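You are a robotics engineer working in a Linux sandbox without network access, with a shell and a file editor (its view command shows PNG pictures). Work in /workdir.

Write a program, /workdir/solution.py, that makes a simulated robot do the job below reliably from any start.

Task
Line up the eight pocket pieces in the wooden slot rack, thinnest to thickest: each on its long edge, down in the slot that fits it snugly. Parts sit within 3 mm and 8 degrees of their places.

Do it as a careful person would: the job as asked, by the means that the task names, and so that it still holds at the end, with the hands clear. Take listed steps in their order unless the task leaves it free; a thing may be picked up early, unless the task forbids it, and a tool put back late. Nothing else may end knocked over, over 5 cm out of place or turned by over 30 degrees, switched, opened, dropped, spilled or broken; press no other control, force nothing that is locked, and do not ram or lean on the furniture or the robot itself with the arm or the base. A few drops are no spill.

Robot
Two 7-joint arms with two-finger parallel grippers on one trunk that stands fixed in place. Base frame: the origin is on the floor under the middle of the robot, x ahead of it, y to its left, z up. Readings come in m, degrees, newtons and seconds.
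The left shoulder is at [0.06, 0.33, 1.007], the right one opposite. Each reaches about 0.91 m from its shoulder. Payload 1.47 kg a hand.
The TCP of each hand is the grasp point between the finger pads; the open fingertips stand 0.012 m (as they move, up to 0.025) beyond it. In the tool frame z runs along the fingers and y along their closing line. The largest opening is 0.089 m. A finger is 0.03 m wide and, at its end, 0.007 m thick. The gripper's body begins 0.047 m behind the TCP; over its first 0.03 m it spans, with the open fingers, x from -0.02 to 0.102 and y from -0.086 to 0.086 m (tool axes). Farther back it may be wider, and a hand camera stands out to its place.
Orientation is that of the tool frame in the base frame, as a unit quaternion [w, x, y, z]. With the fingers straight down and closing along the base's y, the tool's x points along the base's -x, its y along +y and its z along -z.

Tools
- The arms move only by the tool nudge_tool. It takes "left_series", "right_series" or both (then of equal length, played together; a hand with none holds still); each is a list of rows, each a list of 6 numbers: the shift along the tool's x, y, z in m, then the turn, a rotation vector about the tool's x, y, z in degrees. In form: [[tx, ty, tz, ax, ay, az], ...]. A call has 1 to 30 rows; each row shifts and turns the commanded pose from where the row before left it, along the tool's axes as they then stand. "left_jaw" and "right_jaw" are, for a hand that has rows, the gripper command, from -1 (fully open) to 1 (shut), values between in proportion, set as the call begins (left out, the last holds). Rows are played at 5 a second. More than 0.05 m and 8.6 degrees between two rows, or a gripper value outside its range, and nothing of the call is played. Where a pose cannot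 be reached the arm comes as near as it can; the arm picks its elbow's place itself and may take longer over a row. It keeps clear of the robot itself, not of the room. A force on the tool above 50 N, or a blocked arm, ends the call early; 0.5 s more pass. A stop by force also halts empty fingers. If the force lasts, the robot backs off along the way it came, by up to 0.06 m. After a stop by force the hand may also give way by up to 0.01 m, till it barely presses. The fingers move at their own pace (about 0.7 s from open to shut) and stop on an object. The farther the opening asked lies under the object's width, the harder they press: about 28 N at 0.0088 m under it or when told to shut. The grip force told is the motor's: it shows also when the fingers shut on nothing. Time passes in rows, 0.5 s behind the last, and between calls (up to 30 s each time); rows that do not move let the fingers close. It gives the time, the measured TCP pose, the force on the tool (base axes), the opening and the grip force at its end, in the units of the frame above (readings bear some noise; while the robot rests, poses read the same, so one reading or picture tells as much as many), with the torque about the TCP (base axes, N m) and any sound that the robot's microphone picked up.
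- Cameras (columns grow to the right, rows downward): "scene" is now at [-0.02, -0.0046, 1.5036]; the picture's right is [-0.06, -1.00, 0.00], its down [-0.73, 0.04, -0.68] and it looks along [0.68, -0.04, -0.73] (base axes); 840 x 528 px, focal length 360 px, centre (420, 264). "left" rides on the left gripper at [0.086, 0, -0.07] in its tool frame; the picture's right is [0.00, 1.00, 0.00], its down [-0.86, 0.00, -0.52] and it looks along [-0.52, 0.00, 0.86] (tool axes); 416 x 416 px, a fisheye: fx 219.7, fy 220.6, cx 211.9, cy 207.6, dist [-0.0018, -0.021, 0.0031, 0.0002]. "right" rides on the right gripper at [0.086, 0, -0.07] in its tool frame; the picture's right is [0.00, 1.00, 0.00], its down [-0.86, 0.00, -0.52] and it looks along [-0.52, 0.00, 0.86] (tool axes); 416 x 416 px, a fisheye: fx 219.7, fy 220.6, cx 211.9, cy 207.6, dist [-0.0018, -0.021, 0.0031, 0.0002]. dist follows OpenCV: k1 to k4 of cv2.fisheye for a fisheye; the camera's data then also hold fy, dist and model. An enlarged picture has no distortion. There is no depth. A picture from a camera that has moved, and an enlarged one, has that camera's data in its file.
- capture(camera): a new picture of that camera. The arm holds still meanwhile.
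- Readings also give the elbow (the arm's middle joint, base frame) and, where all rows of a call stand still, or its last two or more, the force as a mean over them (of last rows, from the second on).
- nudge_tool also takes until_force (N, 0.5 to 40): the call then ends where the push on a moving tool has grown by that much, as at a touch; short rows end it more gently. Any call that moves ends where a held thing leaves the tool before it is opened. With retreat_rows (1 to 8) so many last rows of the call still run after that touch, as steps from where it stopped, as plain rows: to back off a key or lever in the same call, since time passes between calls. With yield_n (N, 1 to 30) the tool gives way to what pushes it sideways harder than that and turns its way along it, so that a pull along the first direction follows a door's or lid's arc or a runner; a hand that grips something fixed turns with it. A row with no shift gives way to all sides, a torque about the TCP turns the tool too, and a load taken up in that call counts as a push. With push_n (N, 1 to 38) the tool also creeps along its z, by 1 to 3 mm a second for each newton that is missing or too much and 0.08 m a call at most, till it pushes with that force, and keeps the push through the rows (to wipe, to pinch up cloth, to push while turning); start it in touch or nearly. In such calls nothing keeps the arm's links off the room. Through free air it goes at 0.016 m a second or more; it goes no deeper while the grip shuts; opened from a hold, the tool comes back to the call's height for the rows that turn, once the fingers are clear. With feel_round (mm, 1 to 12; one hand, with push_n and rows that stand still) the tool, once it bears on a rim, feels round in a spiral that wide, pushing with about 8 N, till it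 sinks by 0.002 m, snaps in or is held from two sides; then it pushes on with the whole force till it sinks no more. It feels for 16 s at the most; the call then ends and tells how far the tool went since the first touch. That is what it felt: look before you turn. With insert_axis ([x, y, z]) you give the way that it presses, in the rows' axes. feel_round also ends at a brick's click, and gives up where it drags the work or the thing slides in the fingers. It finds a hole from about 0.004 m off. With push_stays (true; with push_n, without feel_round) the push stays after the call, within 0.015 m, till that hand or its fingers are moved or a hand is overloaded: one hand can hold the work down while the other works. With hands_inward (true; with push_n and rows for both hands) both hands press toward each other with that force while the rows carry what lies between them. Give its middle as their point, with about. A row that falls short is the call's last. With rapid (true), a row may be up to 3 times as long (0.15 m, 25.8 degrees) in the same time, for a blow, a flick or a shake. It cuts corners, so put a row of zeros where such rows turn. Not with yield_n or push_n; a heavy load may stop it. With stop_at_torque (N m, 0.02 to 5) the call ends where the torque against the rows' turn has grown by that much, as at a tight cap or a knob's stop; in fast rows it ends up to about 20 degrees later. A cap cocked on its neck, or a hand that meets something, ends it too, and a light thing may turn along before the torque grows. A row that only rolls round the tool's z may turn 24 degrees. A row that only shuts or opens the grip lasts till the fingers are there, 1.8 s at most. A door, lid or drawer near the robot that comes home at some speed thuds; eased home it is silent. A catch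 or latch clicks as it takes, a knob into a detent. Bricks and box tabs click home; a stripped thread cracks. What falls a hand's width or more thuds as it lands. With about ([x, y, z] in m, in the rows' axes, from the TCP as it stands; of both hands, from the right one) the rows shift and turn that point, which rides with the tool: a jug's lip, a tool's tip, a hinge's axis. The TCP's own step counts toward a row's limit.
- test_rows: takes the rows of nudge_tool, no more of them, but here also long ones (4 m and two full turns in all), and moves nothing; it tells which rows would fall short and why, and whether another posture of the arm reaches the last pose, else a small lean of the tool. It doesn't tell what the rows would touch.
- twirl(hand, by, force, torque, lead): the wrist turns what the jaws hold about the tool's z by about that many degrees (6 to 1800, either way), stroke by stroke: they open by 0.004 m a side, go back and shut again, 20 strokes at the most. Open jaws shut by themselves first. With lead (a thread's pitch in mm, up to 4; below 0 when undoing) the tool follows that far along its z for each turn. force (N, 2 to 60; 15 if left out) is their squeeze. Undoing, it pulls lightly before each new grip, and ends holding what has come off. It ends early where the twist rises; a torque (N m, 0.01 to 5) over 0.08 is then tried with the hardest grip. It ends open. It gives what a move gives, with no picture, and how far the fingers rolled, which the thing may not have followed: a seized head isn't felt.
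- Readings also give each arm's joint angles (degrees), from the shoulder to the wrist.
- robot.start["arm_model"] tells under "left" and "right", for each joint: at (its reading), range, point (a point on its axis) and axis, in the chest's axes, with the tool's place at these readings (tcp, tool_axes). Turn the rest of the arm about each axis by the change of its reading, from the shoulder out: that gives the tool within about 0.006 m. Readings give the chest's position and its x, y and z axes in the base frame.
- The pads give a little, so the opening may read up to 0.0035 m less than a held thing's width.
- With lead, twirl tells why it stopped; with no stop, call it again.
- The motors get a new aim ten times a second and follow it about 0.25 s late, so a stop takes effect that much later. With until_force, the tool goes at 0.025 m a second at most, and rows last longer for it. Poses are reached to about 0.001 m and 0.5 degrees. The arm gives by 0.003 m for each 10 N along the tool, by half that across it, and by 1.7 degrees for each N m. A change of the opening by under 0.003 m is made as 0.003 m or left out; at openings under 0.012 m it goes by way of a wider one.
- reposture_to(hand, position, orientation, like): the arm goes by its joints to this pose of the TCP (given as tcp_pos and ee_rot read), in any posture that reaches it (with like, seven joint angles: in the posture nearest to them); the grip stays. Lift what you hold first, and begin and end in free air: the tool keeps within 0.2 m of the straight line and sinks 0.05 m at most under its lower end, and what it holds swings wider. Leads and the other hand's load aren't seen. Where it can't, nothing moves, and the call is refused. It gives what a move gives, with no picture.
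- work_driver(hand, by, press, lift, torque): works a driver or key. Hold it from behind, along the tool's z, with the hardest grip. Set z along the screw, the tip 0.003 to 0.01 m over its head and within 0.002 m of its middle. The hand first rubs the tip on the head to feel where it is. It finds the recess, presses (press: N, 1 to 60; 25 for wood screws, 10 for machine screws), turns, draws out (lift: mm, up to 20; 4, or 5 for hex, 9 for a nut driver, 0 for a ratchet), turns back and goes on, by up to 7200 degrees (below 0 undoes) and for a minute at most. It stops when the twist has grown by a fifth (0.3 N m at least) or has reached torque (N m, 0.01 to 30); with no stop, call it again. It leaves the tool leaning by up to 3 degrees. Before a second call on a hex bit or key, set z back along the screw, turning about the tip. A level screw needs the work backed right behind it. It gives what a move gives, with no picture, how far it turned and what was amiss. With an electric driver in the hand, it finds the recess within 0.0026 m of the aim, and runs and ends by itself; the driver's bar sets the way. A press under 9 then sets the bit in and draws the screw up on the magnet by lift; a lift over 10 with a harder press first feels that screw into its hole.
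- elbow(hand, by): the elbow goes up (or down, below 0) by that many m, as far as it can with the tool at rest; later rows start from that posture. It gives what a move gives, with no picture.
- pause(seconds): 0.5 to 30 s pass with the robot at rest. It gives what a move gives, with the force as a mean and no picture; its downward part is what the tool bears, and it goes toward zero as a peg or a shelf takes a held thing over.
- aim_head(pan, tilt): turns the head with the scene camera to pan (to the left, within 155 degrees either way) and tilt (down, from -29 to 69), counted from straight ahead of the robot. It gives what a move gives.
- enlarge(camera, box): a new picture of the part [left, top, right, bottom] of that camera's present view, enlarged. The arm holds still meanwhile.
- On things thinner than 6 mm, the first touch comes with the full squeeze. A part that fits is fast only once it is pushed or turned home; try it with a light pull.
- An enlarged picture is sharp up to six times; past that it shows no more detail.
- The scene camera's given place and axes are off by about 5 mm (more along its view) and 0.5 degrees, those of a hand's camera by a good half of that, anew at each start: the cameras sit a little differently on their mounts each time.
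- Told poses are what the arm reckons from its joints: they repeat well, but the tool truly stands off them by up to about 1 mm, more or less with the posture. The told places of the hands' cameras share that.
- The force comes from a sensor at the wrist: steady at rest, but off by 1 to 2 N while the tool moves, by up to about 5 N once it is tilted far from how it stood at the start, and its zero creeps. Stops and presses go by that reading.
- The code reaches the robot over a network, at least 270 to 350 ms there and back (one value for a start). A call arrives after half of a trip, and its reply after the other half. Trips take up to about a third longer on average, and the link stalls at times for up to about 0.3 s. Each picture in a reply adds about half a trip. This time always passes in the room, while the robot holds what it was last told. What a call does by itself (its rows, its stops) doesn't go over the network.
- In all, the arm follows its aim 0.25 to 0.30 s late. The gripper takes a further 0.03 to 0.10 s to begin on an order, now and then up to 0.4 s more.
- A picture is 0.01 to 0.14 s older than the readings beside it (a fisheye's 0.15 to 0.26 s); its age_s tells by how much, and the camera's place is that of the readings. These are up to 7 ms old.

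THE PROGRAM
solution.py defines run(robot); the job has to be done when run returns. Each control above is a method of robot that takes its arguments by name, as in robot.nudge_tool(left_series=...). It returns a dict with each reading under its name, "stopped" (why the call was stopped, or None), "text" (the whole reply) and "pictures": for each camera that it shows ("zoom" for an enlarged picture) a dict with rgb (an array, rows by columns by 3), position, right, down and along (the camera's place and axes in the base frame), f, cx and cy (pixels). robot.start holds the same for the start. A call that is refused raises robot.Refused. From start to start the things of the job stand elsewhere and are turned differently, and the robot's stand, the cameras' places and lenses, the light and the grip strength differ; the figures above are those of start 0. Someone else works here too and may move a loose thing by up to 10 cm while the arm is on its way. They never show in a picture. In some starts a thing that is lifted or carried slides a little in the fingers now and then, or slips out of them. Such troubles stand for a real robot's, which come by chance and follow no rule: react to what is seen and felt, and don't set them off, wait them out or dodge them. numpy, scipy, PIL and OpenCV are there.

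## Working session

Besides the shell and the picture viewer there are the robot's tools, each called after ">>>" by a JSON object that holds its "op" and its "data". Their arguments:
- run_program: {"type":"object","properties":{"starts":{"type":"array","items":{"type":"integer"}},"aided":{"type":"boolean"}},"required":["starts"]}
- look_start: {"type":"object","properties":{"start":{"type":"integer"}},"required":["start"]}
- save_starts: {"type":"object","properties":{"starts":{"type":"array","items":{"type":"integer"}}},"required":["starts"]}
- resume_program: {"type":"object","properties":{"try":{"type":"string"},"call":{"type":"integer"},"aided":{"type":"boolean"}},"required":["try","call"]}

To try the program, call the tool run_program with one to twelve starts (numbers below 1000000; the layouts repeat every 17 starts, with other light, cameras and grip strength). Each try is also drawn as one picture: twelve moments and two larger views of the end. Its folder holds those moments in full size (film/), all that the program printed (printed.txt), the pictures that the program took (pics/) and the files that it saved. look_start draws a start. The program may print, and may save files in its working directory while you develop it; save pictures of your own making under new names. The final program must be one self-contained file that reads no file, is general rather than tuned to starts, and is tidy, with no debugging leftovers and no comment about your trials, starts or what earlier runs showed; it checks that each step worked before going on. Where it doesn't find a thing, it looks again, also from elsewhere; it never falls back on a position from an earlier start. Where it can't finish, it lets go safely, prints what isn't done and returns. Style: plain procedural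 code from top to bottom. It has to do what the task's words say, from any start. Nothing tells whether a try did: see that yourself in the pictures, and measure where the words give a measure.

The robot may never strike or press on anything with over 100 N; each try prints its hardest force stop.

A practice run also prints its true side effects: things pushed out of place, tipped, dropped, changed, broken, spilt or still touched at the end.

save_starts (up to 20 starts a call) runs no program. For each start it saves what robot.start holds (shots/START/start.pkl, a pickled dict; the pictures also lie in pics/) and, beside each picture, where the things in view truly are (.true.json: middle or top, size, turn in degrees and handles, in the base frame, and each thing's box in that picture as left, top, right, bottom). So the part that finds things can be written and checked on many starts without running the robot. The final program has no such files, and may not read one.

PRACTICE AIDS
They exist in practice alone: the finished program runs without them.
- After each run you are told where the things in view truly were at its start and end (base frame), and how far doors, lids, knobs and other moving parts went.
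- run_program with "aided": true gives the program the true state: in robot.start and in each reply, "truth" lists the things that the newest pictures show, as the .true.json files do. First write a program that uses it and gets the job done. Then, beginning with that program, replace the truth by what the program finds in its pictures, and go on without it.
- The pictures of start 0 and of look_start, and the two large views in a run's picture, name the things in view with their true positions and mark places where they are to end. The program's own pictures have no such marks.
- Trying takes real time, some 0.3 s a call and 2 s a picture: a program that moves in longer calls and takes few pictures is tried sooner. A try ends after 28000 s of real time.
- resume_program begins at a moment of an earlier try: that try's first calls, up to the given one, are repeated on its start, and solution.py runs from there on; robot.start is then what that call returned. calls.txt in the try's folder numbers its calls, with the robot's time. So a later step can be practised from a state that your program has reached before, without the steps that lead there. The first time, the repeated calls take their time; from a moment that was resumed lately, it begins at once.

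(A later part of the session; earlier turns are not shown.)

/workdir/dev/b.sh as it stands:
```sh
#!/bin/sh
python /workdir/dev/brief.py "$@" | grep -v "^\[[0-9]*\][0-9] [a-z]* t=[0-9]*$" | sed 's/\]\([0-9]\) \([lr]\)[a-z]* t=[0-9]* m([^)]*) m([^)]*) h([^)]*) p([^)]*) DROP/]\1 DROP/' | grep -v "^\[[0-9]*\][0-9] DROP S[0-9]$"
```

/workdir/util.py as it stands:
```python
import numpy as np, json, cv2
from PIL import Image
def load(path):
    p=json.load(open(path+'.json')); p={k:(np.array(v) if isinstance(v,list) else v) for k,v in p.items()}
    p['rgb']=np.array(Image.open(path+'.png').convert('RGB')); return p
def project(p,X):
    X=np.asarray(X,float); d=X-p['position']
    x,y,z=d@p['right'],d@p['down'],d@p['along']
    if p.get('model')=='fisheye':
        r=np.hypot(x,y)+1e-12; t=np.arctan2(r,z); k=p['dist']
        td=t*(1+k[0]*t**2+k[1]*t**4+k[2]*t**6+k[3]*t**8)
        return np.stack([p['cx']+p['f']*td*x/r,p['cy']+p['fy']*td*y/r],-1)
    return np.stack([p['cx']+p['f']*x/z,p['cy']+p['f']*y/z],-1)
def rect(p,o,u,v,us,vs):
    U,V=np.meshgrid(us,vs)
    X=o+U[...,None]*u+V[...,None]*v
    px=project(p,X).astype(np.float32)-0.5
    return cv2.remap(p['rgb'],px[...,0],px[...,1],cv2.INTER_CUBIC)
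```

>>> {"op": "run_program", "data": {"starts": [2002,2005,2008,2011,2013,2014,2015,2016,2017,2018,2019,2020]}}

```text
start 2002: the program ran to its end; ended at 583 s after 276 calls; force stops 0; side effects: none; picture: runs/042_start2002/film.png
truly, at the start (base frame, m): slot rack middle [0.727, -0.048, 0.775], turned -100.0 degrees; bottle opener middle [0.657, -0.42, 0.781], turned -75.0 degrees; key finder middle [0.74, 0.306, 0.783], turned -100.0 degrees; keyring light middle [0.736, -0.32, 0.781], turned 89.0 degrees; pocket loupe middle [0.643, 0.223, 0.783], turned -84.0 degrees; pocket compass middle [0.65, 0.312, 0.784], turned 90.0 degrees; pill case middle [0.746, -0.41, 0.782], turned -92.0 degrees; pocket tape measure middle [0.646, -0.331, 0.785], turned -80.0 degrees; pocket level middle [0.733, 0.216, 0.781], turned -98.0 degrees; line-up parts board middle [0.696, -0.37, 0.764], turned -83.0 degrees; line-up parts board middle [0.692, 0.264, 0.764], turned -94.0 degrees
truly, at the end (base frame, m): slot rack middle [0.726, -0.048, 0.775], turned -100.0 degrees; bottle opener middle [0.759, 0.089, 0.791], turned -100.0 degrees; key finder middle [0.754, 0.056, 0.793], turned -100.0 degrees; keyring light middle [0.748, 0.021, 0.791], turned 80.0 degrees; pocket loupe middle [0.74, -0.014, 0.793], turned -100.0 degrees; pocket compass middle [0.735, -0.053, 0.794], turned 80.0 degrees; pill case middle [0.726, -0.093, 0.792], turned -100.0 degrees; pocket tape measure middle [0.719, -0.135, 0.795], turned -100.0 degrees; pocket level middle [0.711, -0.18, 0.791], turned -100.0 degrees
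truly, parts that move: carabiner gate turns from 0 (shut) to 32 (open) degrees: -0 at the start, -0 to -0 on the way, -0 at the end; lifting lever turns from 0 (shut) to 38 (open) degrees: -0 at the start, -0 to -0 on the way, -0 at the end; tare key slides from 0 (shut) to 2 (open) mm: -0 at the start, -0 to -0 on the way, -0 at the end; scale power key slides from 0 (shut) to 2 (open) mm: -0 at the start, -0 to -0 on the way, -0 at the end; orange pen thumb slider slides from 0 (shut) to 8 (open) mm: 0 at the start, 0 to 0 on the way, 0 at the end
All eight pieces stand in their slots.

start 2005: the program ran to its end; ended at 389 s after 194 calls; force stops 0; side effects: none; picture: runs/042_start2005/film.png
truly, at the start (base frame, m): slot rack middle [0.694, -0.071, 0.778], turned 74.0 degrees; bottle opener middle [0.662, -0.385, 0.781], turned -81.0 degrees; key finder middle [0.735, 0.357, 0.783], turned -93.0 degrees; keyring light middle [0.75, -0.293, 0.781], turned 83.0 degrees; pocket loupe middle [0.651, 0.262, 0.783], turned -77.0 degrees; pocket compass middle [0.646, 0.352, 0.784], turned 97.0 degrees; pill case middle [0.752, -0.383, 0.782], turned -98.0 degrees; pocket tape measure middle [0.66, -0.295, 0.785], turned -86.0 degrees; pocket level middle [0.741, 0.267, 0.781], turned -91.0 degrees
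truly, at the end (base frame, m): slot rack middle [0.694, -0.071, 0.778], turned 75.0 degrees; bottle opener middle [0.648, -0.203, 0.796], turned -105.0 degrees; key finder middle [0.659, -0.171, 0.798], turned -105.0 degrees; keyring light middle [0.667, -0.137, 0.796], turned 75.0 degrees; pocket loupe middle [0.677, -0.103, 0.796], turned -105.0 degrees; pocket compass middle [0.688, -0.065, 0.797], turned 75.0 degrees; pill case middle [0.698, -0.025, 0.795], turned -105.0 degrees; pocket tape measure middle [0.711, 0.016, 0.796], turned -106.0 degrees; pocket level middle [0.723, 0.06, 0.792], turned -105.0 degrees
truly, parts that move: carabiner gate turns from 0 (shut) to 32 (open) degrees: -0 at the start, -0 to -0 on the way, -0 at the end; orange pen thumb slider slides from 0 (shut) to 8 (open) mm: 0 at the start, 0 to 0 on the way, 0 at the end; tare key slides from 0 (shut) to 2 (open) mm: -0 at the start, -0 to -0 on the way, -0 at the end; caliper slider slides from 0 (shut) to 150 (open) mm: -0 at the start, -0 to -0 on the way, -0 at the end; lifting lever turns from 0 (shut) to 38 (open) degrees: -0 at the start, -0 to -0 on the way, -0 at the end; gauge plunger slides from 0 (shut) to 30 (open) mm: -0 at the start, -0 to -0 on the way, -0 at the end; fob light button slides from 0 (shut) to 2 (open) mm: -0 at the start, -0 to -0 on the way, -0 at the end
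All eight pieces stand in their slots.

start 2008: the program ran to its end; ended at 374 s after 197 calls; force stops 0; side effects: none; picture: runs/042_start2008/film.png
truly, at the start (base frame, m): slot rack middle [0.531, 0.006, 0.775], turned 109.0 degrees; bottle opener middle [0.517, -0.373, 0.781], turned -75.0 degrees; key finder middle [0.594, 0.378, 0.783], turned -103.0 degrees; keyring light middle [0.595, -0.273, 0.781], turned 89.0 degrees; pocket loupe middle [0.494, 0.299, 0.783], turned -87.0 degrees; pocket compass middle [0.504, 0.389, 0.784], turned 87.0 degrees; pill case middle [0.606, -0.362, 0.782], turned -92.0 degrees; pocket tape measure middle [0.506, -0.283, 0.785], turned -80.0 degrees; pocket level middle [0.583, 0.289, 0.781], turned -101.0 degrees; line-up parts board middle [0.544, 0.339, 0.764], turned -97.0 degrees; line-up parts board middle [0.556, -0.323, 0.764], turned -83.0 degrees
truly, at the end (base frame, m): slot rack middle [0.532, 0.006, 0.775], turned 109.0 degrees; bottle opener middle [0.571, -0.128, 0.791], turned -70.0 degrees; key finder middle [0.559, -0.098, 0.793], turned -71.0 degrees; keyring light middle [0.549, -0.064, 0.791], turned 109.0 degrees; pocket loupe middle [0.536, -0.03, 0.793], turned -71.0 degrees; pocket compass middle [0.523, 0.007, 0.794], turned 109.0 degrees; pill case middle [0.509, 0.047, 0.792], turned -71.0 degrees; pocket tape measure middle [0.496, 0.087, 0.795], turned -71.0 degrees; pocket level middle [0.481, 0.129, 0.791], turned -71.0 degrees; line-up parts board middle [0.544, 0.339, 0.764], turned -97.0 degrees; line-up parts board middle [0.556, -0.323, 0.764], turned -83.0 degrees; capsule cap middle [0.72, -0.447, 0.802], turned -90.0 degrees; yellow fob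 light middle [0.717, -0.489, 0.768], turned -29.0 degrees; fob light button middle [0.726, -0.494, 0.773], slid to -0.0 (shut 0.0, open 0.002); pill capsule middle [0.72, -0.447, 0.782], turned -90.0 degrees; digital caliper middle [0.732, 0.641, 0.763], turned -88.0 degrees
truly, parts that move: caliper slider slides from 0 (shut) to 150 (open) mm: -0 at the start, -0 to -0 on the way, -0 at the end; fob light button slides from 0 (shut) to 2 (open) mm: -0 at the start, -0 to -0 on the way, -0 at the end; carabiner gate turns from 0 (shut) to 32 (open) degrees: -0 at the start, -0 to -0 on the way, -0 at the end; tare key slides from 0 (shut) to 2 (open) mm: -0 at the start, -0 to -0 on the way, -0 at the end; lifting lever turns from 0 (shut) to 38 (open) degrees: -0 at the start, -0 to -0 on the way, -0 at the end
All eight pieces stand in their slots.

start 2011: the program ran to its end; ended at 425 s after 211 calls; force stops 0; side effects: none; picture: runs/042_start2011/film.png
truly, at the start (base frame, m): slot rack middle [0.697, 0.026, 0.778], turned -96.0 degrees; bottle opener middle [0.64, -0.289, 0.781], turned -82.0 degrees; key finder middle [0.762, 0.427, 0.783], turned -95.0 degrees; keyring light middle [0.729, -0.198, 0.781], turned 82.0 degrees; pocket loupe middle [0.673, 0.336, 0.783], turned -79.0 degrees; pocket compass middle [0.672, 0.426, 0.784], turned 95.0 degrees; pill case middle [0.73, -0.288, 0.782], turned -99.0 degrees; pocket tape measure middle [0.639, -0.199, 0.785], turned -87.0 degrees; pocket level middle [0.763, 0.337, 0.781], turned -93.0 degrees; line-up parts board middle [0.684, -0.244, 0.764], turned -90.0 degrees
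truly, at the end (base frame, m): slot rack middle [0.697, 0.026, 0.778], turned -96.0 degrees; bottle opener middle [0.719, 0.164, 0.791], turned -96.0 degrees; key finder middle [0.717, 0.132, 0.794], turned -96.0 degrees; keyring light middle [0.713, 0.097, 0.793], turned 84.0 degrees; pocket loupe middle [0.709, 0.06, 0.795], turned -96.0 degrees; pocket compass middle [0.706, 0.021, 0.797], turned 84.0 degrees; pill case middle [0.7, -0.02, 0.796], turned -96.0 degrees; pocket tape measure middle [0.697, -0.062, 0.799], turned -96.0 degrees; pocket level middle [0.693, -0.108, 0.797], turned -96.0 degrees
truly, parts that move: carabiner gate turns from 0 (shut) to 32 (open) degrees: -0 at the start, -0 to -0 on the way, -0 at the end; orange pen thumb slider slides from 0 (shut) to 8 (open) mm: 0 at the start, 0 to 0 on the way, 0 at the end; tare key slides from 0 (shut) to 2 (open) mm: -0 at the start, -0 to -0 on the way, -0 at the end; lifting lever turns from 0 (shut) to 38 (open) degrees: -0 at the start, -0 to -0 on the way, -0 at the end; gauge plunger slides from 0 (shut) to 30 (open) mm: -0 at the start, -0 to -0 on the way, -0 at the end; caliper slider slides from 0 (shut) to 150 (open) mm: -0 at the start, -0 to -0 on the way, -0 at the end
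All eight pieces stand in their slots.

start 2013: the program ran to its end; ended at 440 s after 229 calls; force stops 0; side effects: none; picture: runs/042_start2013/film.png
truly, at the start (base frame, m): slot rack middle [0.584, -0.007, 0.778], turned 107.0 degrees; bottle opener middle [0.559, -0.411, 0.781], turned -87.0 degrees; key finder middle [0.668, 0.31, 0.783], turned -94.0 degrees; keyring light middle [0.657, -0.329, 0.781], turned 77.0 degrees; pocket loupe middle [0.581, 0.217, 0.783], turned -78.0 degrees; pocket compass middle [0.578, 0.307, 0.784], turned 96.0 degrees; pill case middle [0.649, -0.419, 0.782], turned -104.0 degrees; pocket tape measure middle [0.568, -0.321, 0.785], turned -92.0 degrees; pocket level middle [0.671, 0.22, 0.781], turned -92.0 degrees; line-up parts board middle [0.625, 0.264, 0.764], turned -88.0 degrees; line-up parts board middle [0.608, -0.37, 0.764], turned -95.0 degrees
truly, at the end (base frame, m): slot rack middle [0.584, -0.007, 0.778], turned 107.0 degrees; bottle opener middle [0.617, -0.143, 0.791], turned -73.0 degrees; key finder middle [0.608, -0.112, 0.794], turned -73.0 degrees; keyring light middle [0.597, -0.078, 0.793], turned 107.0 degrees; pocket loupe middle [0.587, -0.043, 0.795], turned -73.0 degrees; pocket compass middle [0.575, -0.006, 0.797], turned 107.0 degrees; pill case middle [0.564, 0.034, 0.796], turned 107.0 degrees; pocket tape measure middle [0.552, 0.075, 0.799], turned -73.0 degrees; pocket level middle [0.538, 0.118, 0.797], turned -73.0 degrees; line-up parts board middle [0.608, -0.37, 0.764], turned -95.0 degrees; capsule cap middle [0.77, -0.497, 0.802], turned -90.0 degrees
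truly, parts that move: carabiner gate turns from 0 (shut) to 32 (open) degrees: -0 at the start, -0 to -0 on the way, -0 at the end; lifting lever turns from 0 (shut) to 38 (open) degrees: -0 at the start, -0 to -0 on the way, -0 at the end; tare key slides from 0 (shut) to 2 (open) mm: -0 at the start, -0 to -0 on the way, -0 at the end; scale power key slides from 0 (shut) to 2 (open) mm: -0 at the start, -0 to -0 on the way, -0 at the end; gauge plunger slides from 0 (shut) to 30 (open) mm: -0 at the start, -0 to -0 on the way, -0 at the end; fob light button slides from 0 (shut) to 2 (open) mm: -0 at the start, -0 to -0 on the way, -0 at the end; orange pen thumb slider slides from 0 (shut) to 8 (open) mm: 0 at the start, 0 to 0 on the way, 0 at the end
All eight pieces stand in their slots.

start 2014: the program ran to its end; ended at 431 s after 209 calls; force stops 0; side effects: none; picture: runs/042_start2014/film.png
truly, at the start (base frame, m): slot rack middle [0.651, -0.044, 0.775], turned -63.0 degrees; bottle opener middle [0.607, -0.42, 0.781], turned -81.0 degrees; key finder middle [0.711, 0.309, 0.783], turned -103.0 degrees; keyring light middle [0.694, -0.327, 0.781], turned 83.0 degrees; pocket loupe middle [0.611, 0.23, 0.783], turned -87.0 degrees; pocket compass middle [0.621, 0.32, 0.784], turned 87.0 degrees; pill case middle [0.697, -0.417, 0.782], turned -98.0 degrees; pocket tape measure middle [0.605, -0.33, 0.785], turned -86.0 degrees; pocket level middle [0.7, 0.22, 0.781], turned -101.0 degrees; line-up parts board middle [0.651, -0.374, 0.764], turned -89.0 degrees
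truly, at the end (base frame, m): slot rack middle [0.651, -0.044, 0.775], turned -63.0 degrees; bottle opener middle [0.594, 0.085, 0.791], turned -63.0 degrees; key finder middle [0.609, 0.055, 0.793], turned -63.0 degrees; keyring light middle [0.625, 0.025, 0.791], turned 117.0 degrees; pocket loupe middle [0.643, -0.009, 0.793], turned -62.0 degrees; pocket compass middle [0.661, -0.044, 0.794], turned 117.0 degrees; pill case middle [0.679, -0.079, 0.792], turned -62.0 degrees; pocket tape measure middle [0.7, -0.118, 0.795], turned -63.0 degrees; pocket level middle [0.72, -0.158, 0.791], turned -63.0 degrees; line-up parts board middle [0.651, -0.374, 0.764], turned -89.0 degrees
truly, parts that move: carabiner gate turns from 0 (shut) to 32 (open) degrees: -0 at the start, -0 to -0 on the way, -0 at the end; lifting lever turns from 0 (shut) to 38 (open) degrees: -0 at the start, -0 to -0 on the way, -0 at the end; tare key slides from 0 (shut) to 2 (open) mm: -0 at the start, -0 to -0 on the way, -0 at the end; caliper slider slides from 0 (shut) to 150 (open) mm: -0 at the start, -0 to -0 on the way, -0 at the end; orange pen thumb slider slides from 0 (shut) to 8 (open) mm: 0 at the start, 0 to 0 on the way, 0 at the end
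All eight pieces stand in their slots.

start 2015: the program ran to its end; ended at 365 s after 187 calls; force stops 0; side effects: none; picture: runs/042_start2015/film.png
truly, at the start (base frame, m): slot rack middle [0.58, -0.032, 0.778], turned -103.0 degrees; bottle opener middle [0.549, -0.391, 0.781], turned -81.0 degrees; key finder middle [0.643, 0.286, 0.783], turned -95.0 degrees; keyring light middle [0.637, -0.3, 0.781], turned 83.0 degrees; pocket loupe middle [0.555, 0.194, 0.783], turned -79.0 degrees; pocket compass middle [0.553, 0.284, 0.784], turned 95.0 degrees; pill case middle [0.639, -0.39, 0.782], turned -98.0 degrees; pocket tape measure middle [0.547, -0.301, 0.785], turned -86.0 degrees; pocket level middle [0.645, 0.196, 0.781], turned -93.0 degrees; line-up parts board middle [0.599, 0.24, 0.764], turned -89.0 degrees; line-up parts board middle [0.593, -0.345, 0.764], turned -89.0 degrees
truly, at the end (base frame, m): slot rack middle [0.58, -0.032, 0.778], turned -103.0 degrees; bottle opener middle [0.618, 0.103, 0.796], turned -103.0 degrees; key finder middle [0.611, 0.07, 0.798], turned -103.0 degrees; keyring light middle [0.603, 0.036, 0.796], turned 77.0 degrees; pocket loupe middle [0.595, 0.0, 0.796], turned -102.0 degrees; pocket compass middle [0.588, -0.038, 0.797], turned 77.0 degrees; pill case middle [0.578, -0.078, 0.795], turned -103.0 degrees; pocket tape measure middle [0.569, -0.12, 0.796], turned -103.0 degrees; pocket level middle [0.559, -0.165, 0.792], turned -103.0 degrees; line-up parts board middle [0.593, -0.345, 0.764], turned -89.0 degrees; capsule cap middle [0.77, -0.497, 0.802], turned -90.0 degrees
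truly, parts that move: carabiner gate turns from 0 (shut) to 32 (open) degrees: -0 at the start, -0 to -0 on the way, -0 at the end; lifting lever turns from 0 (shut) to 38 (open) degrees: -0 at the start, -0 to -0 on the way, -0 at the end; tare key slides from 0 (shut) to 2 (open) mm: -0 at the start, -0 to -0 on the way, -0 at the end; scale power key slides from 0 (shut) to 2 (open) mm: -0 at the start, -0 to -0 on the way, -0 at the end
All eight pieces stand in their slots.

start 2016: the program ran to its end; ended at 427 s after 220 calls; force stops 0; side effects: none; picture: runs/042_start2016/film.png
truly, at the start (base frame, m): slot rack middle [0.567, -0.061, 0.775], turned -78.0 degrees; bottle opener middle [0.517, -0.423, 0.781], turned -71.0 degrees; key finder middle [0.618, 0.324, 0.783], turned -97.0 degrees; keyring light middle [0.589, -0.318, 0.781], turned 93.0 degrees; pocket loupe middle [0.526, 0.235, 0.783], turned -81.0 degrees; pocket compass middle [0.528, 0.325, 0.784], turned 93.0 degrees; pill case middle [0.606, -0.406, 0.782], turned -88.0 degrees; pocket tape measure middle [0.501, -0.334, 0.785], turned -76.0 degrees; pocket level middle [0.616, 0.234, 0.781], turned -95.0 degrees; line-up parts board middle [0.553, -0.37, 0.764], turned -79.0 degrees; line-up parts board middle [0.572, 0.279, 0.764], turned -91.0 degrees
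truly, at the end (base frame, m): slot rack middle [0.567, -0.061, 0.775], turned -78.0 degrees; bottle opener middle [0.547, 0.078, 0.791], turned -78.0 degrees; key finder middle [0.553, 0.045, 0.793], turned -78.0 degrees; keyring light middle [0.56, 0.012, 0.791], turned 102.0 degrees; pocket loupe middle [0.567, -0.025, 0.793], turned -78.0 degrees; pocket compass middle [0.575, -0.064, 0.794], turned 102.0 degrees; pill case middle [0.584, -0.102, 0.792], turned -78.0 degrees; pocket tape measure middle [0.594, -0.145, 0.795], turned -78.0 degrees; pocket level middle [0.603, -0.189, 0.791], turned -78.0 degrees; line-up parts board middle [0.553, -0.37, 0.764], turned -79.0 degrees; capsule cap middle [0.72, -0.497, 0.802], turned -90.0 degrees; pill capsule middle [0.72, -0.497, 0.782], turned -90.0 degrees; yellow fob light middle [0.717, -0.539, 0.768], turned -29.0 degrees; fob light button middle [0.726, -0.544, 0.773], slid to -0.0 (shut 0.0, open 0.002); digital caliper middle [0.732, 0.591, 0.763], turned -88.0 degrees; caliper slider middle [0.739, 0.665, 0.767], slid to -0.0 (shut 0.0, open 0.15)
truly, parts that move: caliper slider slides from 0 (shut) to 150 (open) mm: -0 at the start, -0 to -0 on the way, -0 at the end; fob light button slides from 0 (shut) to 2 (open) mm: -0 at the start, -0 to -0 on the way, -0 at the end; carabiner gate turns from 0 (shut) to 32 (open) degrees: -0 at the start, -0 to -0 on the way, -0 at the end; lifting lever turns from 0 (shut) to 38 (open) degrees: -0 at the start, -0 to -0 on the way, -0 at the end; tare key slides from 0 (shut) to 2 (open) mm: -0 at the start, -0 to -0 on the way, -0 at the end; scale power key slides from 0 (shut) to 2 (open) mm: -0 at the start, -0 to -0 on the way, -0 at the end; orange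 pen thumb slider slides from 0 (shut) to 8 (open) mm: 0 at the start, 0 to 0 on the way, 0 at the end
All eight pieces stand in their slots.

start 2017: the program ran to its end; ended at 382 s after 204 calls; force stops 0; side effects: none; picture: runs/042_start2017/film.png
truly, at the start (base frame, m): slot rack middle [0.591, -0.063, 0.775], turned 94.0 degrees; bottle opener middle [0.561, -0.407, 0.781], turned -76.0 degrees; key finder middle [0.659, 0.329, 0.783], turned -92.0 degrees; keyring light middle [0.641, -0.308, 0.781], turned 88.0 degrees; pocket loupe middle [0.575, 0.234, 0.783], turned -76.0 degrees; pocket compass middle [0.569, 0.324, 0.784], turned 98.0 degrees; pill case middle [0.651, -0.398, 0.782], turned -93.0 degrees; pocket tape measure middle [0.552, -0.318, 0.785], turned -81.0 degrees; pocket level middle [0.665, 0.24, 0.781], turned -90.0 degrees
truly, at the end (base frame, m): slot rack middle [0.591, -0.063, 0.775], turned 94.0 degrees; bottle opener middle [0.593, -0.203, 0.791], turned -87.0 degrees; key finder middle [0.589, -0.171, 0.793], turned -86.0 degrees; keyring light middle [0.588, -0.135, 0.791], turned 94.0 degrees; pocket loupe middle [0.585, -0.099, 0.793], turned -86.0 degrees; pocket compass middle [0.583, -0.06, 0.794], turned 94.0 degrees; pill case middle [0.581, -0.019, 0.792], turned -86.0 degrees; pocket tape measure middle [0.578, 0.025, 0.795], turned -86.0 degrees; pocket level middle [0.575, 0.07, 0.791], turned -86.0 degrees; line-up parts board middle [0.601, -0.358, 0.764], turned -84.0 degrees; capsule cap middle [0.77, -0.497, 0.802], turned -90.0 degrees
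truly, parts that move: carabiner gate turns from 0 (shut) to 32 (open) degrees: -0 at the start, -0 to -0 on the way, -0 at the end; lifting lever turns from 0 (shut) to 38 (open) degrees: -0 at the start, -0 to -0 on the way, -0 at the end; scale power key slides from 0 (shut) to 2 (open) mm: -0 at the start, -0 to -0 on the way, -0 at the end; tare key slides from 0 (shut) to 2 (open) mm: -0 at the start, -0 to -0 on the way, -0 at the end; fob light button slides from 0 (shut) to 2 (open) mm: -0 at the start, -0 to -0 on the way, -0 at the end
All eight pieces stand in their slots.

start 2018: the program ran to its end; ended at 374 s after 195 calls; force stops 0; side effects: none; picture: runs/042_start2018/film.png
truly, at the start (base frame, m): slot rack middle [0.609, 0.01, 0.775], turned -86.0 degrees; bottle opener middle [0.548, -0.333, 0.781], turned -82.0 degrees; key finder middle [0.643, 0.377, 0.783], turned -99.0 degrees; keyring light middle [0.637, -0.242, 0.781], turned 82.0 degrees; pocket loupe middle [0.549, 0.292, 0.783], turned -83.0 degrees; pocket compass middle [0.553, 0.382, 0.784], turned 91.0 degrees; pill case middle [0.638, -0.332, 0.782], turned -99.0 degrees; pocket tape measure middle [0.547, -0.243, 0.785], turned -87.0 degrees; pocket level middle [0.639, 0.287, 0.781], turned -97.0 degrees; line-up parts board middle [0.596, 0.335, 0.764], turned -93.0 degrees; line-up parts board middle [0.593, -0.287, 0.764], turned -90.0 degrees
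truly, at the end (base frame, m): slot rack middle [0.609, 0.01, 0.775], turned -86.0 degrees; bottle opener middle [0.608, 0.15, 0.791], turned -86.0 degrees; key finder middle [0.611, 0.117, 0.793], turned -86.0 degrees; keyring light middle [0.612, 0.083, 0.791], turned 94.0 degrees; pocket loupe middle [0.616, 0.045, 0.793], turned -86.0 degrees; pocket compass middle [0.619, 0.006, 0.794], turned 94.0 degrees; pill case middle [0.621, -0.034, 0.792], turned -86.0 degrees; pocket tape measure middle [0.624, -0.077, 0.795], turned -87.0 degrees; pocket level middle [0.627, -0.122, 0.791], turned -86.0 degrees; line-up parts board middle [0.596, 0.335, 0.764], turned -93.0 degrees; line-up parts board middle [0.593, -0.287, 0.764], turned -90.0 degrees
truly, parts that move: carabiner gate turns from 0 (shut) to 32 (open) degrees: -0 at the start, -0 to -0 on the way, -0 at the end; lifting lever turns from 0 (shut) to 38 (open) degrees: -0 at the start, -0 to -0 on the way, -0 at the end; tare key slides from 0 (shut) to 2 (open) mm: -0 at the start, -0 to -0 on the way, -0 at the end; scale power key slides from 0 (shut) to 2 (open) mm: -0 at the start, -0 to -0 on the way, -0 at the end
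All eight pieces stand in their slots.

start 2019: the program ran to its end; ended at 384 s after 202 calls; force stops 0; side effects: none; picture: runs/042_start2019/film.png
truly, at the start (base frame, m): slot rack middle [0.727, -0.048, 0.775], turned -100.0 degrees; bottle opener middle [0.657, -0.42, 0.781], turned -75.0 degrees; key finder middle [0.74, 0.306, 0.783], turned -100.0 degrees; keyring light middle [0.736, -0.32, 0.781], turned 89.0 degrees; pocket loupe middle [0.643, 0.223, 0.783], turned -84.0 degrees; pocket compass middle [0.65, 0.312, 0.784], turned 90.0 degrees; pill case middle [0.746, -0.41, 0.782], turned -92.0 degrees; pocket tape measure middle [0.646, -0.331, 0.785], turned -80.0 degrees; pocket level middle [0.733, 0.216, 0.781], turned -98.0 degrees; line-up parts board middle [0.692, 0.264, 0.764], turned -94.0 degrees; line-up parts board middle [0.696, -0.37, 0.764], turned -83.0 degrees
truly, at the end (base frame, m): slot rack middle [0.727, -0.048, 0.775], turned -100.0 degrees; bottle opener middle [0.76, 0.089, 0.791], turned -101.0 degrees; key finder middle [0.755, 0.056, 0.793], turned -101.0 degrees; keyring light middle [0.749, 0.022, 0.791], turned 79.0 degrees; pocket loupe middle [0.742, -0.015, 0.793], turned -100.0 degrees; pocket compass middle [0.735, -0.054, 0.794], turned 80.0 degrees; pill case middle [0.727, -0.094, 0.792], turned -101.0 degrees; pocket tape measure middle [0.719, -0.136, 0.795], turned -100.0 degrees; pocket level middle [0.711, -0.18, 0.791], turned -100.0 degrees
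truly, parts that move: carabiner gate turns from 0 (shut) to 32 (open) degrees: -0 at the start, -0 to -0 on the way, -0 at the end; lifting lever turns from 0 (shut) to 38 (open) degrees: -0 at the start, -0 to -0 on the way, -0 at the end; tare key slides from 0 (shut) to 2 (open) mm: -0 at the start, -0 to -0 on the way, -0 at the end; scale power key slides from 0 (shut) to 2 (open) mm: -0 at the start, -0 to -0 on the way, -0 at the end
All eight pieces stand in their slots.

start 2020: the program ran to its end; ended at 424 s after 206 calls; force stops 0; side effects: none; picture: runs/042_start2020/film.png
truly, at the start (base frame, m): slot rack middle [0.623, 0.092, 0.775], turned -93.0 degrees; bottle opener middle [0.576, -0.29, 0.781], turned -80.0 degrees; key finder middle [0.655, 0.465, 0.783], turned -102.0 degrees; keyring light middle [0.662, -0.196, 0.781], turned 84.0 degrees; pocket loupe middle [0.556, 0.384, 0.783], turned -86.0 degrees; pocket compass middle [0.565, 0.474, 0.784], turned 88.0 degrees; pill case middle [0.666, -0.286, 0.782], turned -97.0 degrees; pocket tape measure middle [0.573, -0.2, 0.785], turned -85.0 degrees; pocket level middle [0.646, 0.375, 0.781], turned -100.0 degrees; line-up parts board middle [0.606, 0.424, 0.764], turned -96.0 degrees; line-up parts board middle [0.619, -0.243, 0.764], turned -88.0 degrees
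truly, at the end (base frame, m): slot rack middle [0.623, 0.092, 0.775], turned -93.0 degrees; bottle opener middle [0.638, 0.232, 0.791], turned -93.0 degrees; key finder middle [0.637, 0.198, 0.793], turned -93.0 degrees; keyring light middle [0.636, 0.163, 0.791], turned 87.0 degrees; pocket loupe middle [0.634, 0.126, 0.793], turned -93.0 degrees; pocket compass middle [0.632, 0.087, 0.794], turned 87.0 degrees; pill case middle [0.63, 0.047, 0.792], turned -93.0 degrees; pocket tape measure middle [0.627, 0.003, 0.795], turned -93.0 degrees; pocket level middle [0.625, -0.042, 0.791], turned -93.0 degrees; line-up parts board middle [0.606, 0.424, 0.764], turned -96.0 degrees
truly, parts that move: carabiner gate turns from 0 (shut) to 32 (open) degrees: -0 at the start, -0 to -0 on the way, -0 at the end; lifting lever turns from 0 (shut) to 38 (open) degrees: -0 at the start, -0 to -0 on the way, -0 at the end; tare key slides from 0 (shut) to 2 (open) mm: -0 at the start, -0 to -0 on the way, -0 at the end; scale power key slides from 0 (shut) to 2 (open) mm: -0 at the start, -0 to -0 on the way, -0 at the end; orange pen thumb slider slides from 0 (shut) to 8 (open) mm: 0 at the start, 0 to 0 on the way, 0 at the end
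All eight pieces stand in their slots.
```

```bash
cd /workdir && cat > dev/t38.py <<'EOF'
import pickle, glob, sys
for d in sorted(glob.glob('runs/'+sys.argv[1]+'*')):
    try: L = pickle.load(open(d+'/log.pkl','rb'))
    except Exception as e: continue
    shut = dict(left=False, right=False)
    out = []
    for i, c in enumerate(L):
        for h in shut:
            j = c['args'].get(h+'_jaw')
            if j is not None: shut[h] = j >= 0.999 and c['args'][h+'_series'] == [[0]*6]
            o = c['out']
            if shut[h] and h+'_finger_gap' in o and o[h+'_finger_gap'] > 0.003 and o[h+'_grip_force'] < 15:
                out.append((i+1, h[0], round(o[h+'_finger_gap']*1000,1), o[h+'_grip_force']))
    print(d[5:], len(L), out)
EOF
python dev/t38.py 042; python dev/t38.py 039; python dev/t38.py 031; for s in 2002 2011 2013 2014 2016 2020; do echo == $s; sh dev/b.sh 042_start$s | cut -c1-220; done
```

```text
042_start2002 276 []
042_start2005 194 []
042_start2008 197 []
042_start2011 211 []
042_start2013 229 []
042_start2014 209 []
042_start2015 187 []
042_start2016 220 []
042_start2017 204 []
042_start2018 195 []
042_start2019 202 []
042_start2020 206 []
039_start177 192 []
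039_start178 255 []
039_start179 224 []
039_start180 188 []
039_start181 190 []
039_start182 211 []
039_start183 202 []
039_start184 197 []
039_start185 217 []
039_start186 226 []
039_start187 189 []
039_start188 192 []
031_start149 206 [(182, 'r', 16.0, 9.0)]
031_start154 198 []
031_start155 210 []
031_start156 211 []
031_start157 190 []
031_start158 216 []
031_start159 197 []
031_start160 194 []
031_start161 217 []
031_start162 189 []
031_start163 203 []
031_start164 248 [(184, 'l', 58.1, 5.9)]
== 2002
== 042_start2002
S1 shift [-1.37 -0.4 0. ]
[64]3 left t=134 m(0.91,0.24 643,223,783 u6) m(0.94,0.46 643,223,783 u6) h(0.11 l30 w14 6) p(T 0.0 14.4) d[1.8 0.02 0.44] S2
[85]3 right t=171 m(0.98,0.38 742,-15,793 u-10) m(0.96,0.51 742,-15,793 u-11) h(0.34 l30 w14 -11) p(T 0.5 13.9) d[ 2.99 -0.64 3.25] NA right [-1. 2.2 3.4] S2
[109]3 right t=224 m(1.00,0.35 742,-15,793 u-11) m(0.98,0.48 742,-15,793 u-10) h(0.33 l30 w14 -10) p(T 0.6 13.9) d[ 3.04 -0.03 0.84] S2
[180]2 right t=384 m(0.98,0.77 736,-320,782 u-1) m(1.00,0.86 736,-320,782 u-1) h(-0.01 l30 w12 -1) p(T 0.6 12.0) d[ 2.36 -0.81 0.08] S4
[258]3 right t=548 p(T -0.2 13.9) S8
== 2011
== 042_start2011
S1 shift [5.41 9.11 0. ]
[168]0 right t=335 m(0.83,0.74 640,-290,781 u8) m(0.91,0.74 639,-290,781 u9) h(1.75 l0 w8 9) p(T -0.6 8.1) spot 0.9 [ 660. -210. 768.] -29.9 S7
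[186]0 left t=366 m(0.87,0.76 662,-210,781 u150) m(0.98,0.89 663,-209,781 u150) h(0.76 l40 w8 -30) p(T 0.5 8.1) d[ 0.57 -0.11 0.04] S8
== 2013
== 042_start2013
S1 shift [-4.34 10.86 0. ]
[129]5 right t=243 m(0.94,0.63 648,-419,782 u165) m(0.94,0.64 648,-419,782 u165) h(-0.34 l0 w18 -15) p(T 0.2 0.0) S5
[165]5 right t=312 m(0.93,0.72 637,-351,782 u158) m(0.86,0.87 637,-351,782 u158) h(1.99 l0 w58 68) p(T -3.6 57.9) spot -0.3 [ 610. -340. 768.] 0.0 S6
[204]2 right t=397 m(0.98,0.78 657,-329,782 u166) m(1.00,0.78 657,-329,782 u166) h(-0.26 l0 w12 -14) p(T -0.4 12.0) d[ 0.83 -0.43 0.33] S8
== 2014
== 042_start2014
S1 shift [ 1.67 -4.58 -0. ]
[162]7 left t=324 m(0.87,0.49 700,221,782 u169) m(0.97,0.48 700,221,782 u169) h(1.84 l0 w22 -11) p(T -0.8 22.0) spot 0.8 [660. 120. 760.] 29.9 S7
[182]7 right t=365 m(0.89,0.77 660,120,774 u30) m(0.99,0.80 659,119,774 u29) h(0.46 l20 w22 29) p(T -0.1 22.0) d[0.48 0. 0.26] S8
== 2016
== 042_start2016
S1 shift [ 4.19 -1.12 -0. ]
[99]0 right t=192 m(0.93,0.75 517,-424,781 u19) m(0.96,0.79 517,-423,781 u19) h(-0.33 l0 w8 19) p(T 0.0 7.9) NA right [-0.02 0.24 0.83]LEFT S4
[115]0 right t=219 m(0.93,0.75 517,-423,781 u19) m(0.96,0.79 517,-423,781 u18) h(1.37 l0 w8 18) p(T 0.4 7.9) d[1.18 0.08 0.52] S4
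[192]6 right t=382 m(1.00,0.84 501,-335,785 u13) m(0.98,0.97 501,-335,785 u13) h(-0.27 l0 w20 13) p(T 0.3 20.0) d[ 0.08 -0.24 0.31] S8
== 2020
== 042_start2020
S1 shift [-0.11 3.34 -0. ]
[19]7 left t=52 m(0.86,0.49 645,374,782 u171) m(0.90,0.52 645,375,782 u170) h(-0.23 l10 w22 -10) p(T -0.6 22.0) d[ 0.46 -1.01 11.86] d[ 0.84 -0.68 11.86] F[ 0.7 1.9 -0.04] S1
[179]1 left t=378 m(1.00,0.86 654,464,783 u169) m(1.00,0.96 654,464,783 u169) h(-0.41 l0 w10 -11) p(T -0.3 9.9) d[ 0.16 0.23 -0.15] S8
```

```bash
cd /workdir && awk -F'[][]' '$2>=64 && $2<=135' runs/042_start2002/notes.txt | grep -v "sight\|boards" | cut -c1-200; awk -F'[][]' '$2>=250' runs/042_start2002/notes.txt | grep -v "sight\|boards" | cut -c1-200
```

```text
[64] PIECE 3 left t=134
[66]   measure 3 1 0.91 0.24 -0.8 [642.76 223.08 783.  ] up 6
[68]   measure 3 2 0.94 0.46 -1.8 [642.79 223.28 783.  ] up 6
[68]   hold 3 ('0.11', {'hand': 'left', 'lean': 30, 'width': np.float64(0.014), 'low': False, 'flat': np.False_, 'aside': 0, 'spare': 0.016}, '6')
[71]   pick 3 True 0.0 0.0144 [-0.3, -0.6, 0.1]
[74] fit_rack 0.88 [-0.16 -0.15 -0.    0.07  0.  ] 6 8 38 38
[75]   mouth [ 0.12  0.3  -0.04] [-0.15  0.05 -0.09]
[76]   down [1.8  0.02 0.44] [2.5, -1.3, -0.1]
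[79]   seated? 3 1.00 0.50 0.3 [3.88 0.05 0.  ] [ 1.21  0.06 -0.26]
[81]    settled left [-0.3  0.1  3.6]
[85] find_rack 0.73 [734. -48.] 260
[85]   seated? 7 0.95 0.97 0.4 [1.92 0.42 0.  ] [ 0.91 -1.3  -0.56]
[85]   seated? 4 0.93 0.81 0.5 [ 2.59 -0.99 -0.  ] [-1.62 -1.49 -0.32]
[85] SURVEY False seated [7, 4] {0: ([660, -420, 781], 'up'), 1: ([739, 305, 783], 'up'), 2: ([739, -320, 781], 'up'), 3: ([738, -13, 793], 'up'), 5: ([750, -409, 782], 'up'), 6: ([650, -330, 785], 'u
[85] PIECE 3 right t=171
[87]   seated? 3 0.94 0.51 0.0 [ 3.96 -0.62 -0.  ] [0.08 0.08 0.04]
[89]   measure 3 1 0.98 0.38 1.8 [741.54 -15.21 793.27] up -10
[91]   measure 3 2 0.96 0.51 0.4 [742.15 -14.84 793.27] up -11
[91]   hold 3 ('0.34', {'hand': 'right', 'lean': 30, 'width': np.float64(0.014), 'low': False, 'flat': np.False_, 'aside': 0, 'spare': 0.016}, '-11')
[94]   pick 3 True 0.5 0.0139 [1.1, 0.1, -0.1]
[97] fit_rack 0.83 [ 0.01 -1.14 -0.2   0.11  0.  ] 6 9 39 39
[98]   mouth [-0.24  0.44  0.26] [ 0.15  0.03 -0.02]
[99]   mouth [-0.36  0.03 -0.24] [ 0.18  0.03 -0.13]
[100]   down [ 2.99 -0.64  3.25] [5.3, 0.2, -0.7]
[103]   seated? 3 1.00 0.53 2.6 [3.59 0.54 0.  ] [ 0.33  0.01 -0.33]
[105]    settled right [-1.   2.2  3.4]
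[105]    NOT ARRIVED right [-1.   2.2  3.4] [-0.32 -0.26  0.02] None
[109] find_rack 0.73 [734. -48.] 260
[109]   seated? 7 0.98 0.96 0.4 [1.93 0.42 0.  ] [ 1.02 -1.29 -0.57]
[109]   seated? 4 0.94 0.80 0.5 [ 2.56 -0.98  0.  ] [-1.65 -1.52 -0.22]
[109] SURVEY False seated [7, 4] {0: ([660, -420, 781], 'up'), 1: ([739, 305, 783], 'up'), 2: ([739, -320, 781], 'up'), 3: ([738, -14, 793], 'up'), 5: ([750, -409, 782], 'up'), 6: ([650, -330, 785], '
[109] PIECE 3 right t=224
[111]    settled right [1.12 0.51 2.45]
[112]   seated? 3 0.98 0.51 1.7 [3.64 0.78 0.  ] [ 1.73  0.17 -0.85]
[114]   measure 3 1 1.00 0.35 1.3 [742.05 -15.33 793.06] up -11
[116]   measure 3 2 0.98 0.48 1.9 [741.92 -14.81 793.06] up -10
[116]   hold 3 ('0.33', {'hand': 'right', 'lean': 30, 'width': np.float64(0.014), 'low': False, 'flat': np.False_, 'aside': 0, 'spare': 0.016}, '-10')
[119]   pick 3 True 0.6 0.0139 [1.0, 0.1, -0.1]
[122] fit_rack 0.88 [ 0.27  0.61 -0.19  0.05  0.  ] 6 8 38 38
[123]   mouth [-0.24  0.52  0.58] [0.14 0.14 0.02]
[124]   mouth [-0.42 -1.03 -0.16] [0.13 0.03 0.02]
[125]   mouth [ 0.19 -0.2  -0.64] [-0.62  0.08  0.17]
[127]   down [ 3.04 -0.03  0.84] [3.8, -1.5, 0.0]
[130]   seated? 3 0.96 0.54 0.8 [ 3.9  -0.42 -0.  ] [-1.39  0.13  0.4 ]
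[135] find_rack 0.73 [734. -48.] 260
[135]   seated? 7 0.99 0.97 0.4 [ 1.93  0.38 -0.  ] [ 0.77 -1.31 -0.59]
[135]   seated? 4 0.90 0.80 0.5 [ 2.52 -1.    0.  ] [-1.76 -1.5  -0.31]
[135] SURVEY False seated [7, 4] {0: ([660, -420, 781], 'up'), 1: ([739, 305, 783], 'up'), 2: ([739, -320, 781], 'up'), 3: ([738, -14, 793], 'up'), 5: ([750, -409, 782], 'up'), 6: ([650, -330, 785], '
[135] PIECE 1 left t=280
[250]   down [ 0.51 -0.48  0.13] [0.6, 0.1, 0.7]
[253]   seated? 6 0.97 0.78 0.2 [-0.08  0.32  0.  ] [0.57 0.18 0.18]
[255]   touch 6 20 -1.1 True
[257]   touch 6 20 -1.2 True
[258] PIECE 3 right t=548
[260]   seated? 3 0.98 0.57 2.4 [ 0.62 -0.26 -0.  ] [ 0.39 -0.07  0.09]
[263]   pick 3 True -0.2 0.0139 [1.0, 0.6, -0.3]
[267]   touch 3 30 -1.0 True
[269]   touch 3 30 -1.0 True
[272]    settled right [-2.8  2.   1.1]
[276] find_rack 1.22 [734. -48.] 260
[276]   seated? 7 0.99 0.96 0.4 [ 1.78  0.45 -0.  ] [ 0.74 -1.32 -0.38]
[276]   seated? 4 0.93 0.82 0.6 [ 2.1  -0.84  0.  ] [-1.07 -1.6  -0.26]
[276]   seated? 1 0.79 0.83 0.3 [2.91 2.77 0.  ] [12.15 -1.06  1.45]
[276]   seated? 0 0.83 0.60 0.2 [ 1.62 -1.85  0.  ] [-3.52 -0.47 -0.46]
[276]   seated? 2 0.90 0.89 0.2 [ 1.67 -1.53  0.  ] [ 0.06 -0.87 -0.54]
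[276]   seated? 5 0.98 0.92 -0.1 [ 0.53 -0.55  0.  ] [-1.15  0.52  0.07]
[276]   seated? 6 0.98 0.95 0.8 [1.19 0.4  0.  ] [-0.03 -0.98  0.02]
[276]   seated? 3 0.94 0.60 -0.1 [1.39 1.36 0.  ] [ 7.44 -0.13  1.06]
[276] SURVEY False seated [7, 4, 1, 0, 2, 5, 6, 3] {}
```

```bash
cd /workdir && grep "fit_rack\|find_rack\|shift\|PIECE\|down\|calib" runs/042_start2002/notes.txt | cut -c1-150; cat dev/data.py | head -60; sed -n 1,40p dev/t37.py
```

```text
[7] find_rack 0.65 [736. -48.] 260
[9] calib right [ 0.05 -1.58 -2.52  0.01  0.01  0.16] 0.01
[11] calib right [ 0.05 -1.58 -2.57  0.01  0.    0.16] 0.01
[15] calib left [ 0.55 -2.66 -3.01  0.01 -0.01 -0.22] 0.00
[17] calib left [ 0.51 -2.65 -2.99  0.02 -0.01 -0.23] 0.01
[19] find_rack 0.58 [734. -48.] 260
[19] fit_rack 0.99 [ 0.63 -0.4  -0.11 -0.46 -0.12] 47 48 208 208
[19] shift [-1.37 -0.4   0.  ] [-0.   -0.12 -0.46]
[19] PIECE 7 left t=50
[29] fit_rack 1.00 [-0.04  0.18  0.02  0.04 -0.  ] 8 8 33 33
[33]   down [ 0.1  -0.58  9.62] [-0.2, -0.7, -0.6]
[34]   down [-0.02 -0.48  0.32] [-0.8, -0.2, 0.6]
[43] PIECE 4 left t=94
[53] fit_rack 0.82 [-2.59  0.65 -0.11 -0.07  0.  ] 9 14 62 62
[56]   down [ 0.76 -0.59  4.32] [-0.3, -1.0, 0.9]
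[64] PIECE 3 left t=134
[74] fit_rack 0.88 [-0.16 -0.15 -0.    0.07  0.  ] 6 8 38 38
[76]   down [1.8  0.02 0.44] [2.5, -1.3, -0.1]
[85] find_rack 0.73 [734. -48.] 260
[85] PIECE 3 right t=171
[97] fit_rack 0.83 [ 0.01 -1.14 -0.2   0.11  0.  ] 6 9 39 39
[100]   down [ 2.99 -0.64  3.25] [5.3, 0.2, -0.7]
[109] find_rack 0.73 [734. -48.] 260
[109] PIECE 3 right t=224
[122] fit_rack 0.88 [ 0.27  0.61 -0.19  0.05  0.  ] 6 8 38 38
[127]   down [ 3.04 -0.03  0.84] [3.8, -1.5, 0.0]
[135] find_rack 0.73 [734. -48.] 260
[135] PIECE 1 left t=280
[145] fit_rack 1.00 [ 2.18 -0.43 -0.06 -0.18  0.  ] 15 15 68 68
[147]   down [0.57 0.02 0.2 ] [-0.8, 0.0, 0.8]
[155] PIECE 0 right t=332
[167] fit_rack 1.00 [-3.45  0.55 -0.01  0.03  0.  ] 3 3 12 12
[171]   down [ 1.81 -1.01  8.25] [1.9, -0.1, 0.1]
[172]   down [ 2.44 -1.08 -0.65] [2.2, -0.3, 0.9]
[180] PIECE 2 right t=384
[191] fit_rack 1.00 [ 0.31  0.22  0.    0.07 -0.  ] 3 3 14 14
[193]   down [ 2.36 -0.81  0.08] [4.4, 0.9, 1.0]
[201] find_rack 0.86 [734. -48.] 260
[201] PIECE 2 left t=423
[213] PIECE 5 right t=461
[226] fit_rack 1.00 [ 3.   -0.62 -0.35  0.08  0.  ] 9 9 42 42
[228]   down [-0.36 -0.14  0.62] [0.7, -0.1, 0.8]
[236] PIECE 6 right t=509
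[246] fit_rack 1.00 [ 0.22 -0.09  0.02  0.03 -0.  ] 3 3 16 16
[250]   down [ 0.51 -0.48  0.13] [0.6, 0.1, 0.7]
[258] PIECE 3 right t=548
[276] find_rack 1.22 [734. -48.] 260
import sys,pickle,glob,json,numpy as np
sys.path[:0]=['/workdir','/workdir/dev']
from util import load
NAMES = ["bottle opener", "key finder", "keyring light", "pocket loupe", "pocket compass","pill case", "pocket tape measure", "pocket level"]
def calls(run):
    """log entries, each with 'file' (picture) and T (newest truth known just after), T0 (before)"""
    L=pickle.load(open(run+'/log.pkl','rb'))
    files=[f[:-4] for f in sorted(glob.glob(run+'/pics/*.png')) if not f.split('/')[-1].startswith('000')]
    k=0;T={}
    for n,l in enumerate(L):
        l['n']=n+1
        if l['call'] in('capture','enlarge') and k<len(files): l['file']=files[k]; k+=1
        for t in l['out'].get('truth',[]): T={**T,t['name']:t}
        l['T']=T
    return L
def offsets(run):
    import re
    from scipy.spatial.transform import Rotation
    out={}
    for line in open(run+'/notes.txt'):
        m=re.search(r'calib (\w+) \(array\(\[(.*?)\]',line)
        if m:
            x=np.array([float(v) for v in m.group(2).split(',')]); out[m.group(1)]=(x[:3]/1000,Rotation.from_rotvec(np.radians(x[3:])).as_matrix())
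    return out
def kinds(run):
    """labelled hand pictures of the old aided runs"""
    L=calls(run); out=[]
    for k,l in enumerate(L):
        if l['call']=='enlarge' and l['args']['camera']!='scene':
            h=l['args']['camera']; p=L[k-1]; o=p['out']
            if p['call']!='nudge_tool': continue
            g=o[h+'_finger_gap']; T=L[min(k+1,len(L)-1)]['T']; tcp=np.array(o[h+'_tcp_pos'])
            near=min(range(8),key=lambda i:np.linalg.norm(np.array(T[NAMES[i]]['centre'])[:2]-tcp[:2]) if NAMES[i] in T else 9)
            if abs(g-0.06)<0.002: kind='pre'
            elif o[h+'_grip_force']>8: kind='held' if len(p['args'][h+'_series'])==1 else 'hover'
            else: kind='post'
            out.append(dict(run=run,kind=kind,hand=h,i=near,file=l['file'],T=T,n=k+1,gap=g))
    return out
def dropped():
    out=[]
    for r in sorted(glob.glob('/workdir/runs/009_*')):
        L=calls(r); P=[l for l in L if l['call']=='enlarge' and l['args']['camera']!='scene'][2:]
        for l,i in zip(P,[1,3,4,7,0,2,5,6]):
            out.append(dict(run=r,kind='drop',hand=l['args']['camera'],i=i,file=l['file'],T=L[l['n']]['T'],n=l['n']))
    return out
def true_pose(t):
    from scipy.spatial.transform import Rotation as R
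    return np.array(t['centre']), R.from_euler('z',t['yaw']+90,degrees=True).as_matrix()@R.from_euler('x',90*(abs(t['tilt']-90)<45),degrees=True).as_matrix()
import sys; runs=sys.argv[1:]; sys.argv=['x','main.py']
exec(open('/workdir/dev/t22.py').read().split("if __name__")[0])
def one(e):
    mk=lambda Z:[dict(v,place=v['place']+e['shift']) for v in (as_view(load(f)) for f in Z)]
    job=newjob(); fv=mk(e['first']); job['boards']=find_boards(fv); job['first_views']=balanced(job,'scene',fv)
    v=balanced(job,'scene',mk(e['Z'])); lk=changed_places(job,v); grid=plan_view(v,WORK_MIDDLE,WORK_HALF,0.002)[0]
    P=grid[lk>0.7]; out=[]
    for i in PIECES:
        c=e['T'][NAMES[i]]
        if i in e['seated'] or c[2]<0.7 or any(over(b,c,0.005) for b in job['boards']): continue
        out.append((e['run'],e['n'],i,(c*1000).round().tolist(),round(1000*np.linalg.norm((P-c)[:,:2],axis=1).min(initial=1))))
    far=(lk>0)&(grid[...,0]>max(b[0][0] for b in job['boards'])+0.135)&(np.abs(grid[...,1]-np.mean([b[0][1] for b in job['boards']]))>0.22)
    return out,(e['run'],e['n'],int(far.sum()))
from multiprocessing import Pool
E=[e for r in sorted(glob.glob('/workdir/runs/0*')) if r.split('/')[-1][:3] in runs and glob.glob(r+'/notes.txt') for e in cases(r)]
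cv2.setNumThreads(1); R=Pool(2).map(one,E,1)
O=[o for r in R for o in r[0]]; print(len(E),len(O),'low',len([o for o in O if o[3][2]<790]))
for o in O:
    if o[4]>4: print(*o)
print([r[1] for r in R if r[1][2]])
```

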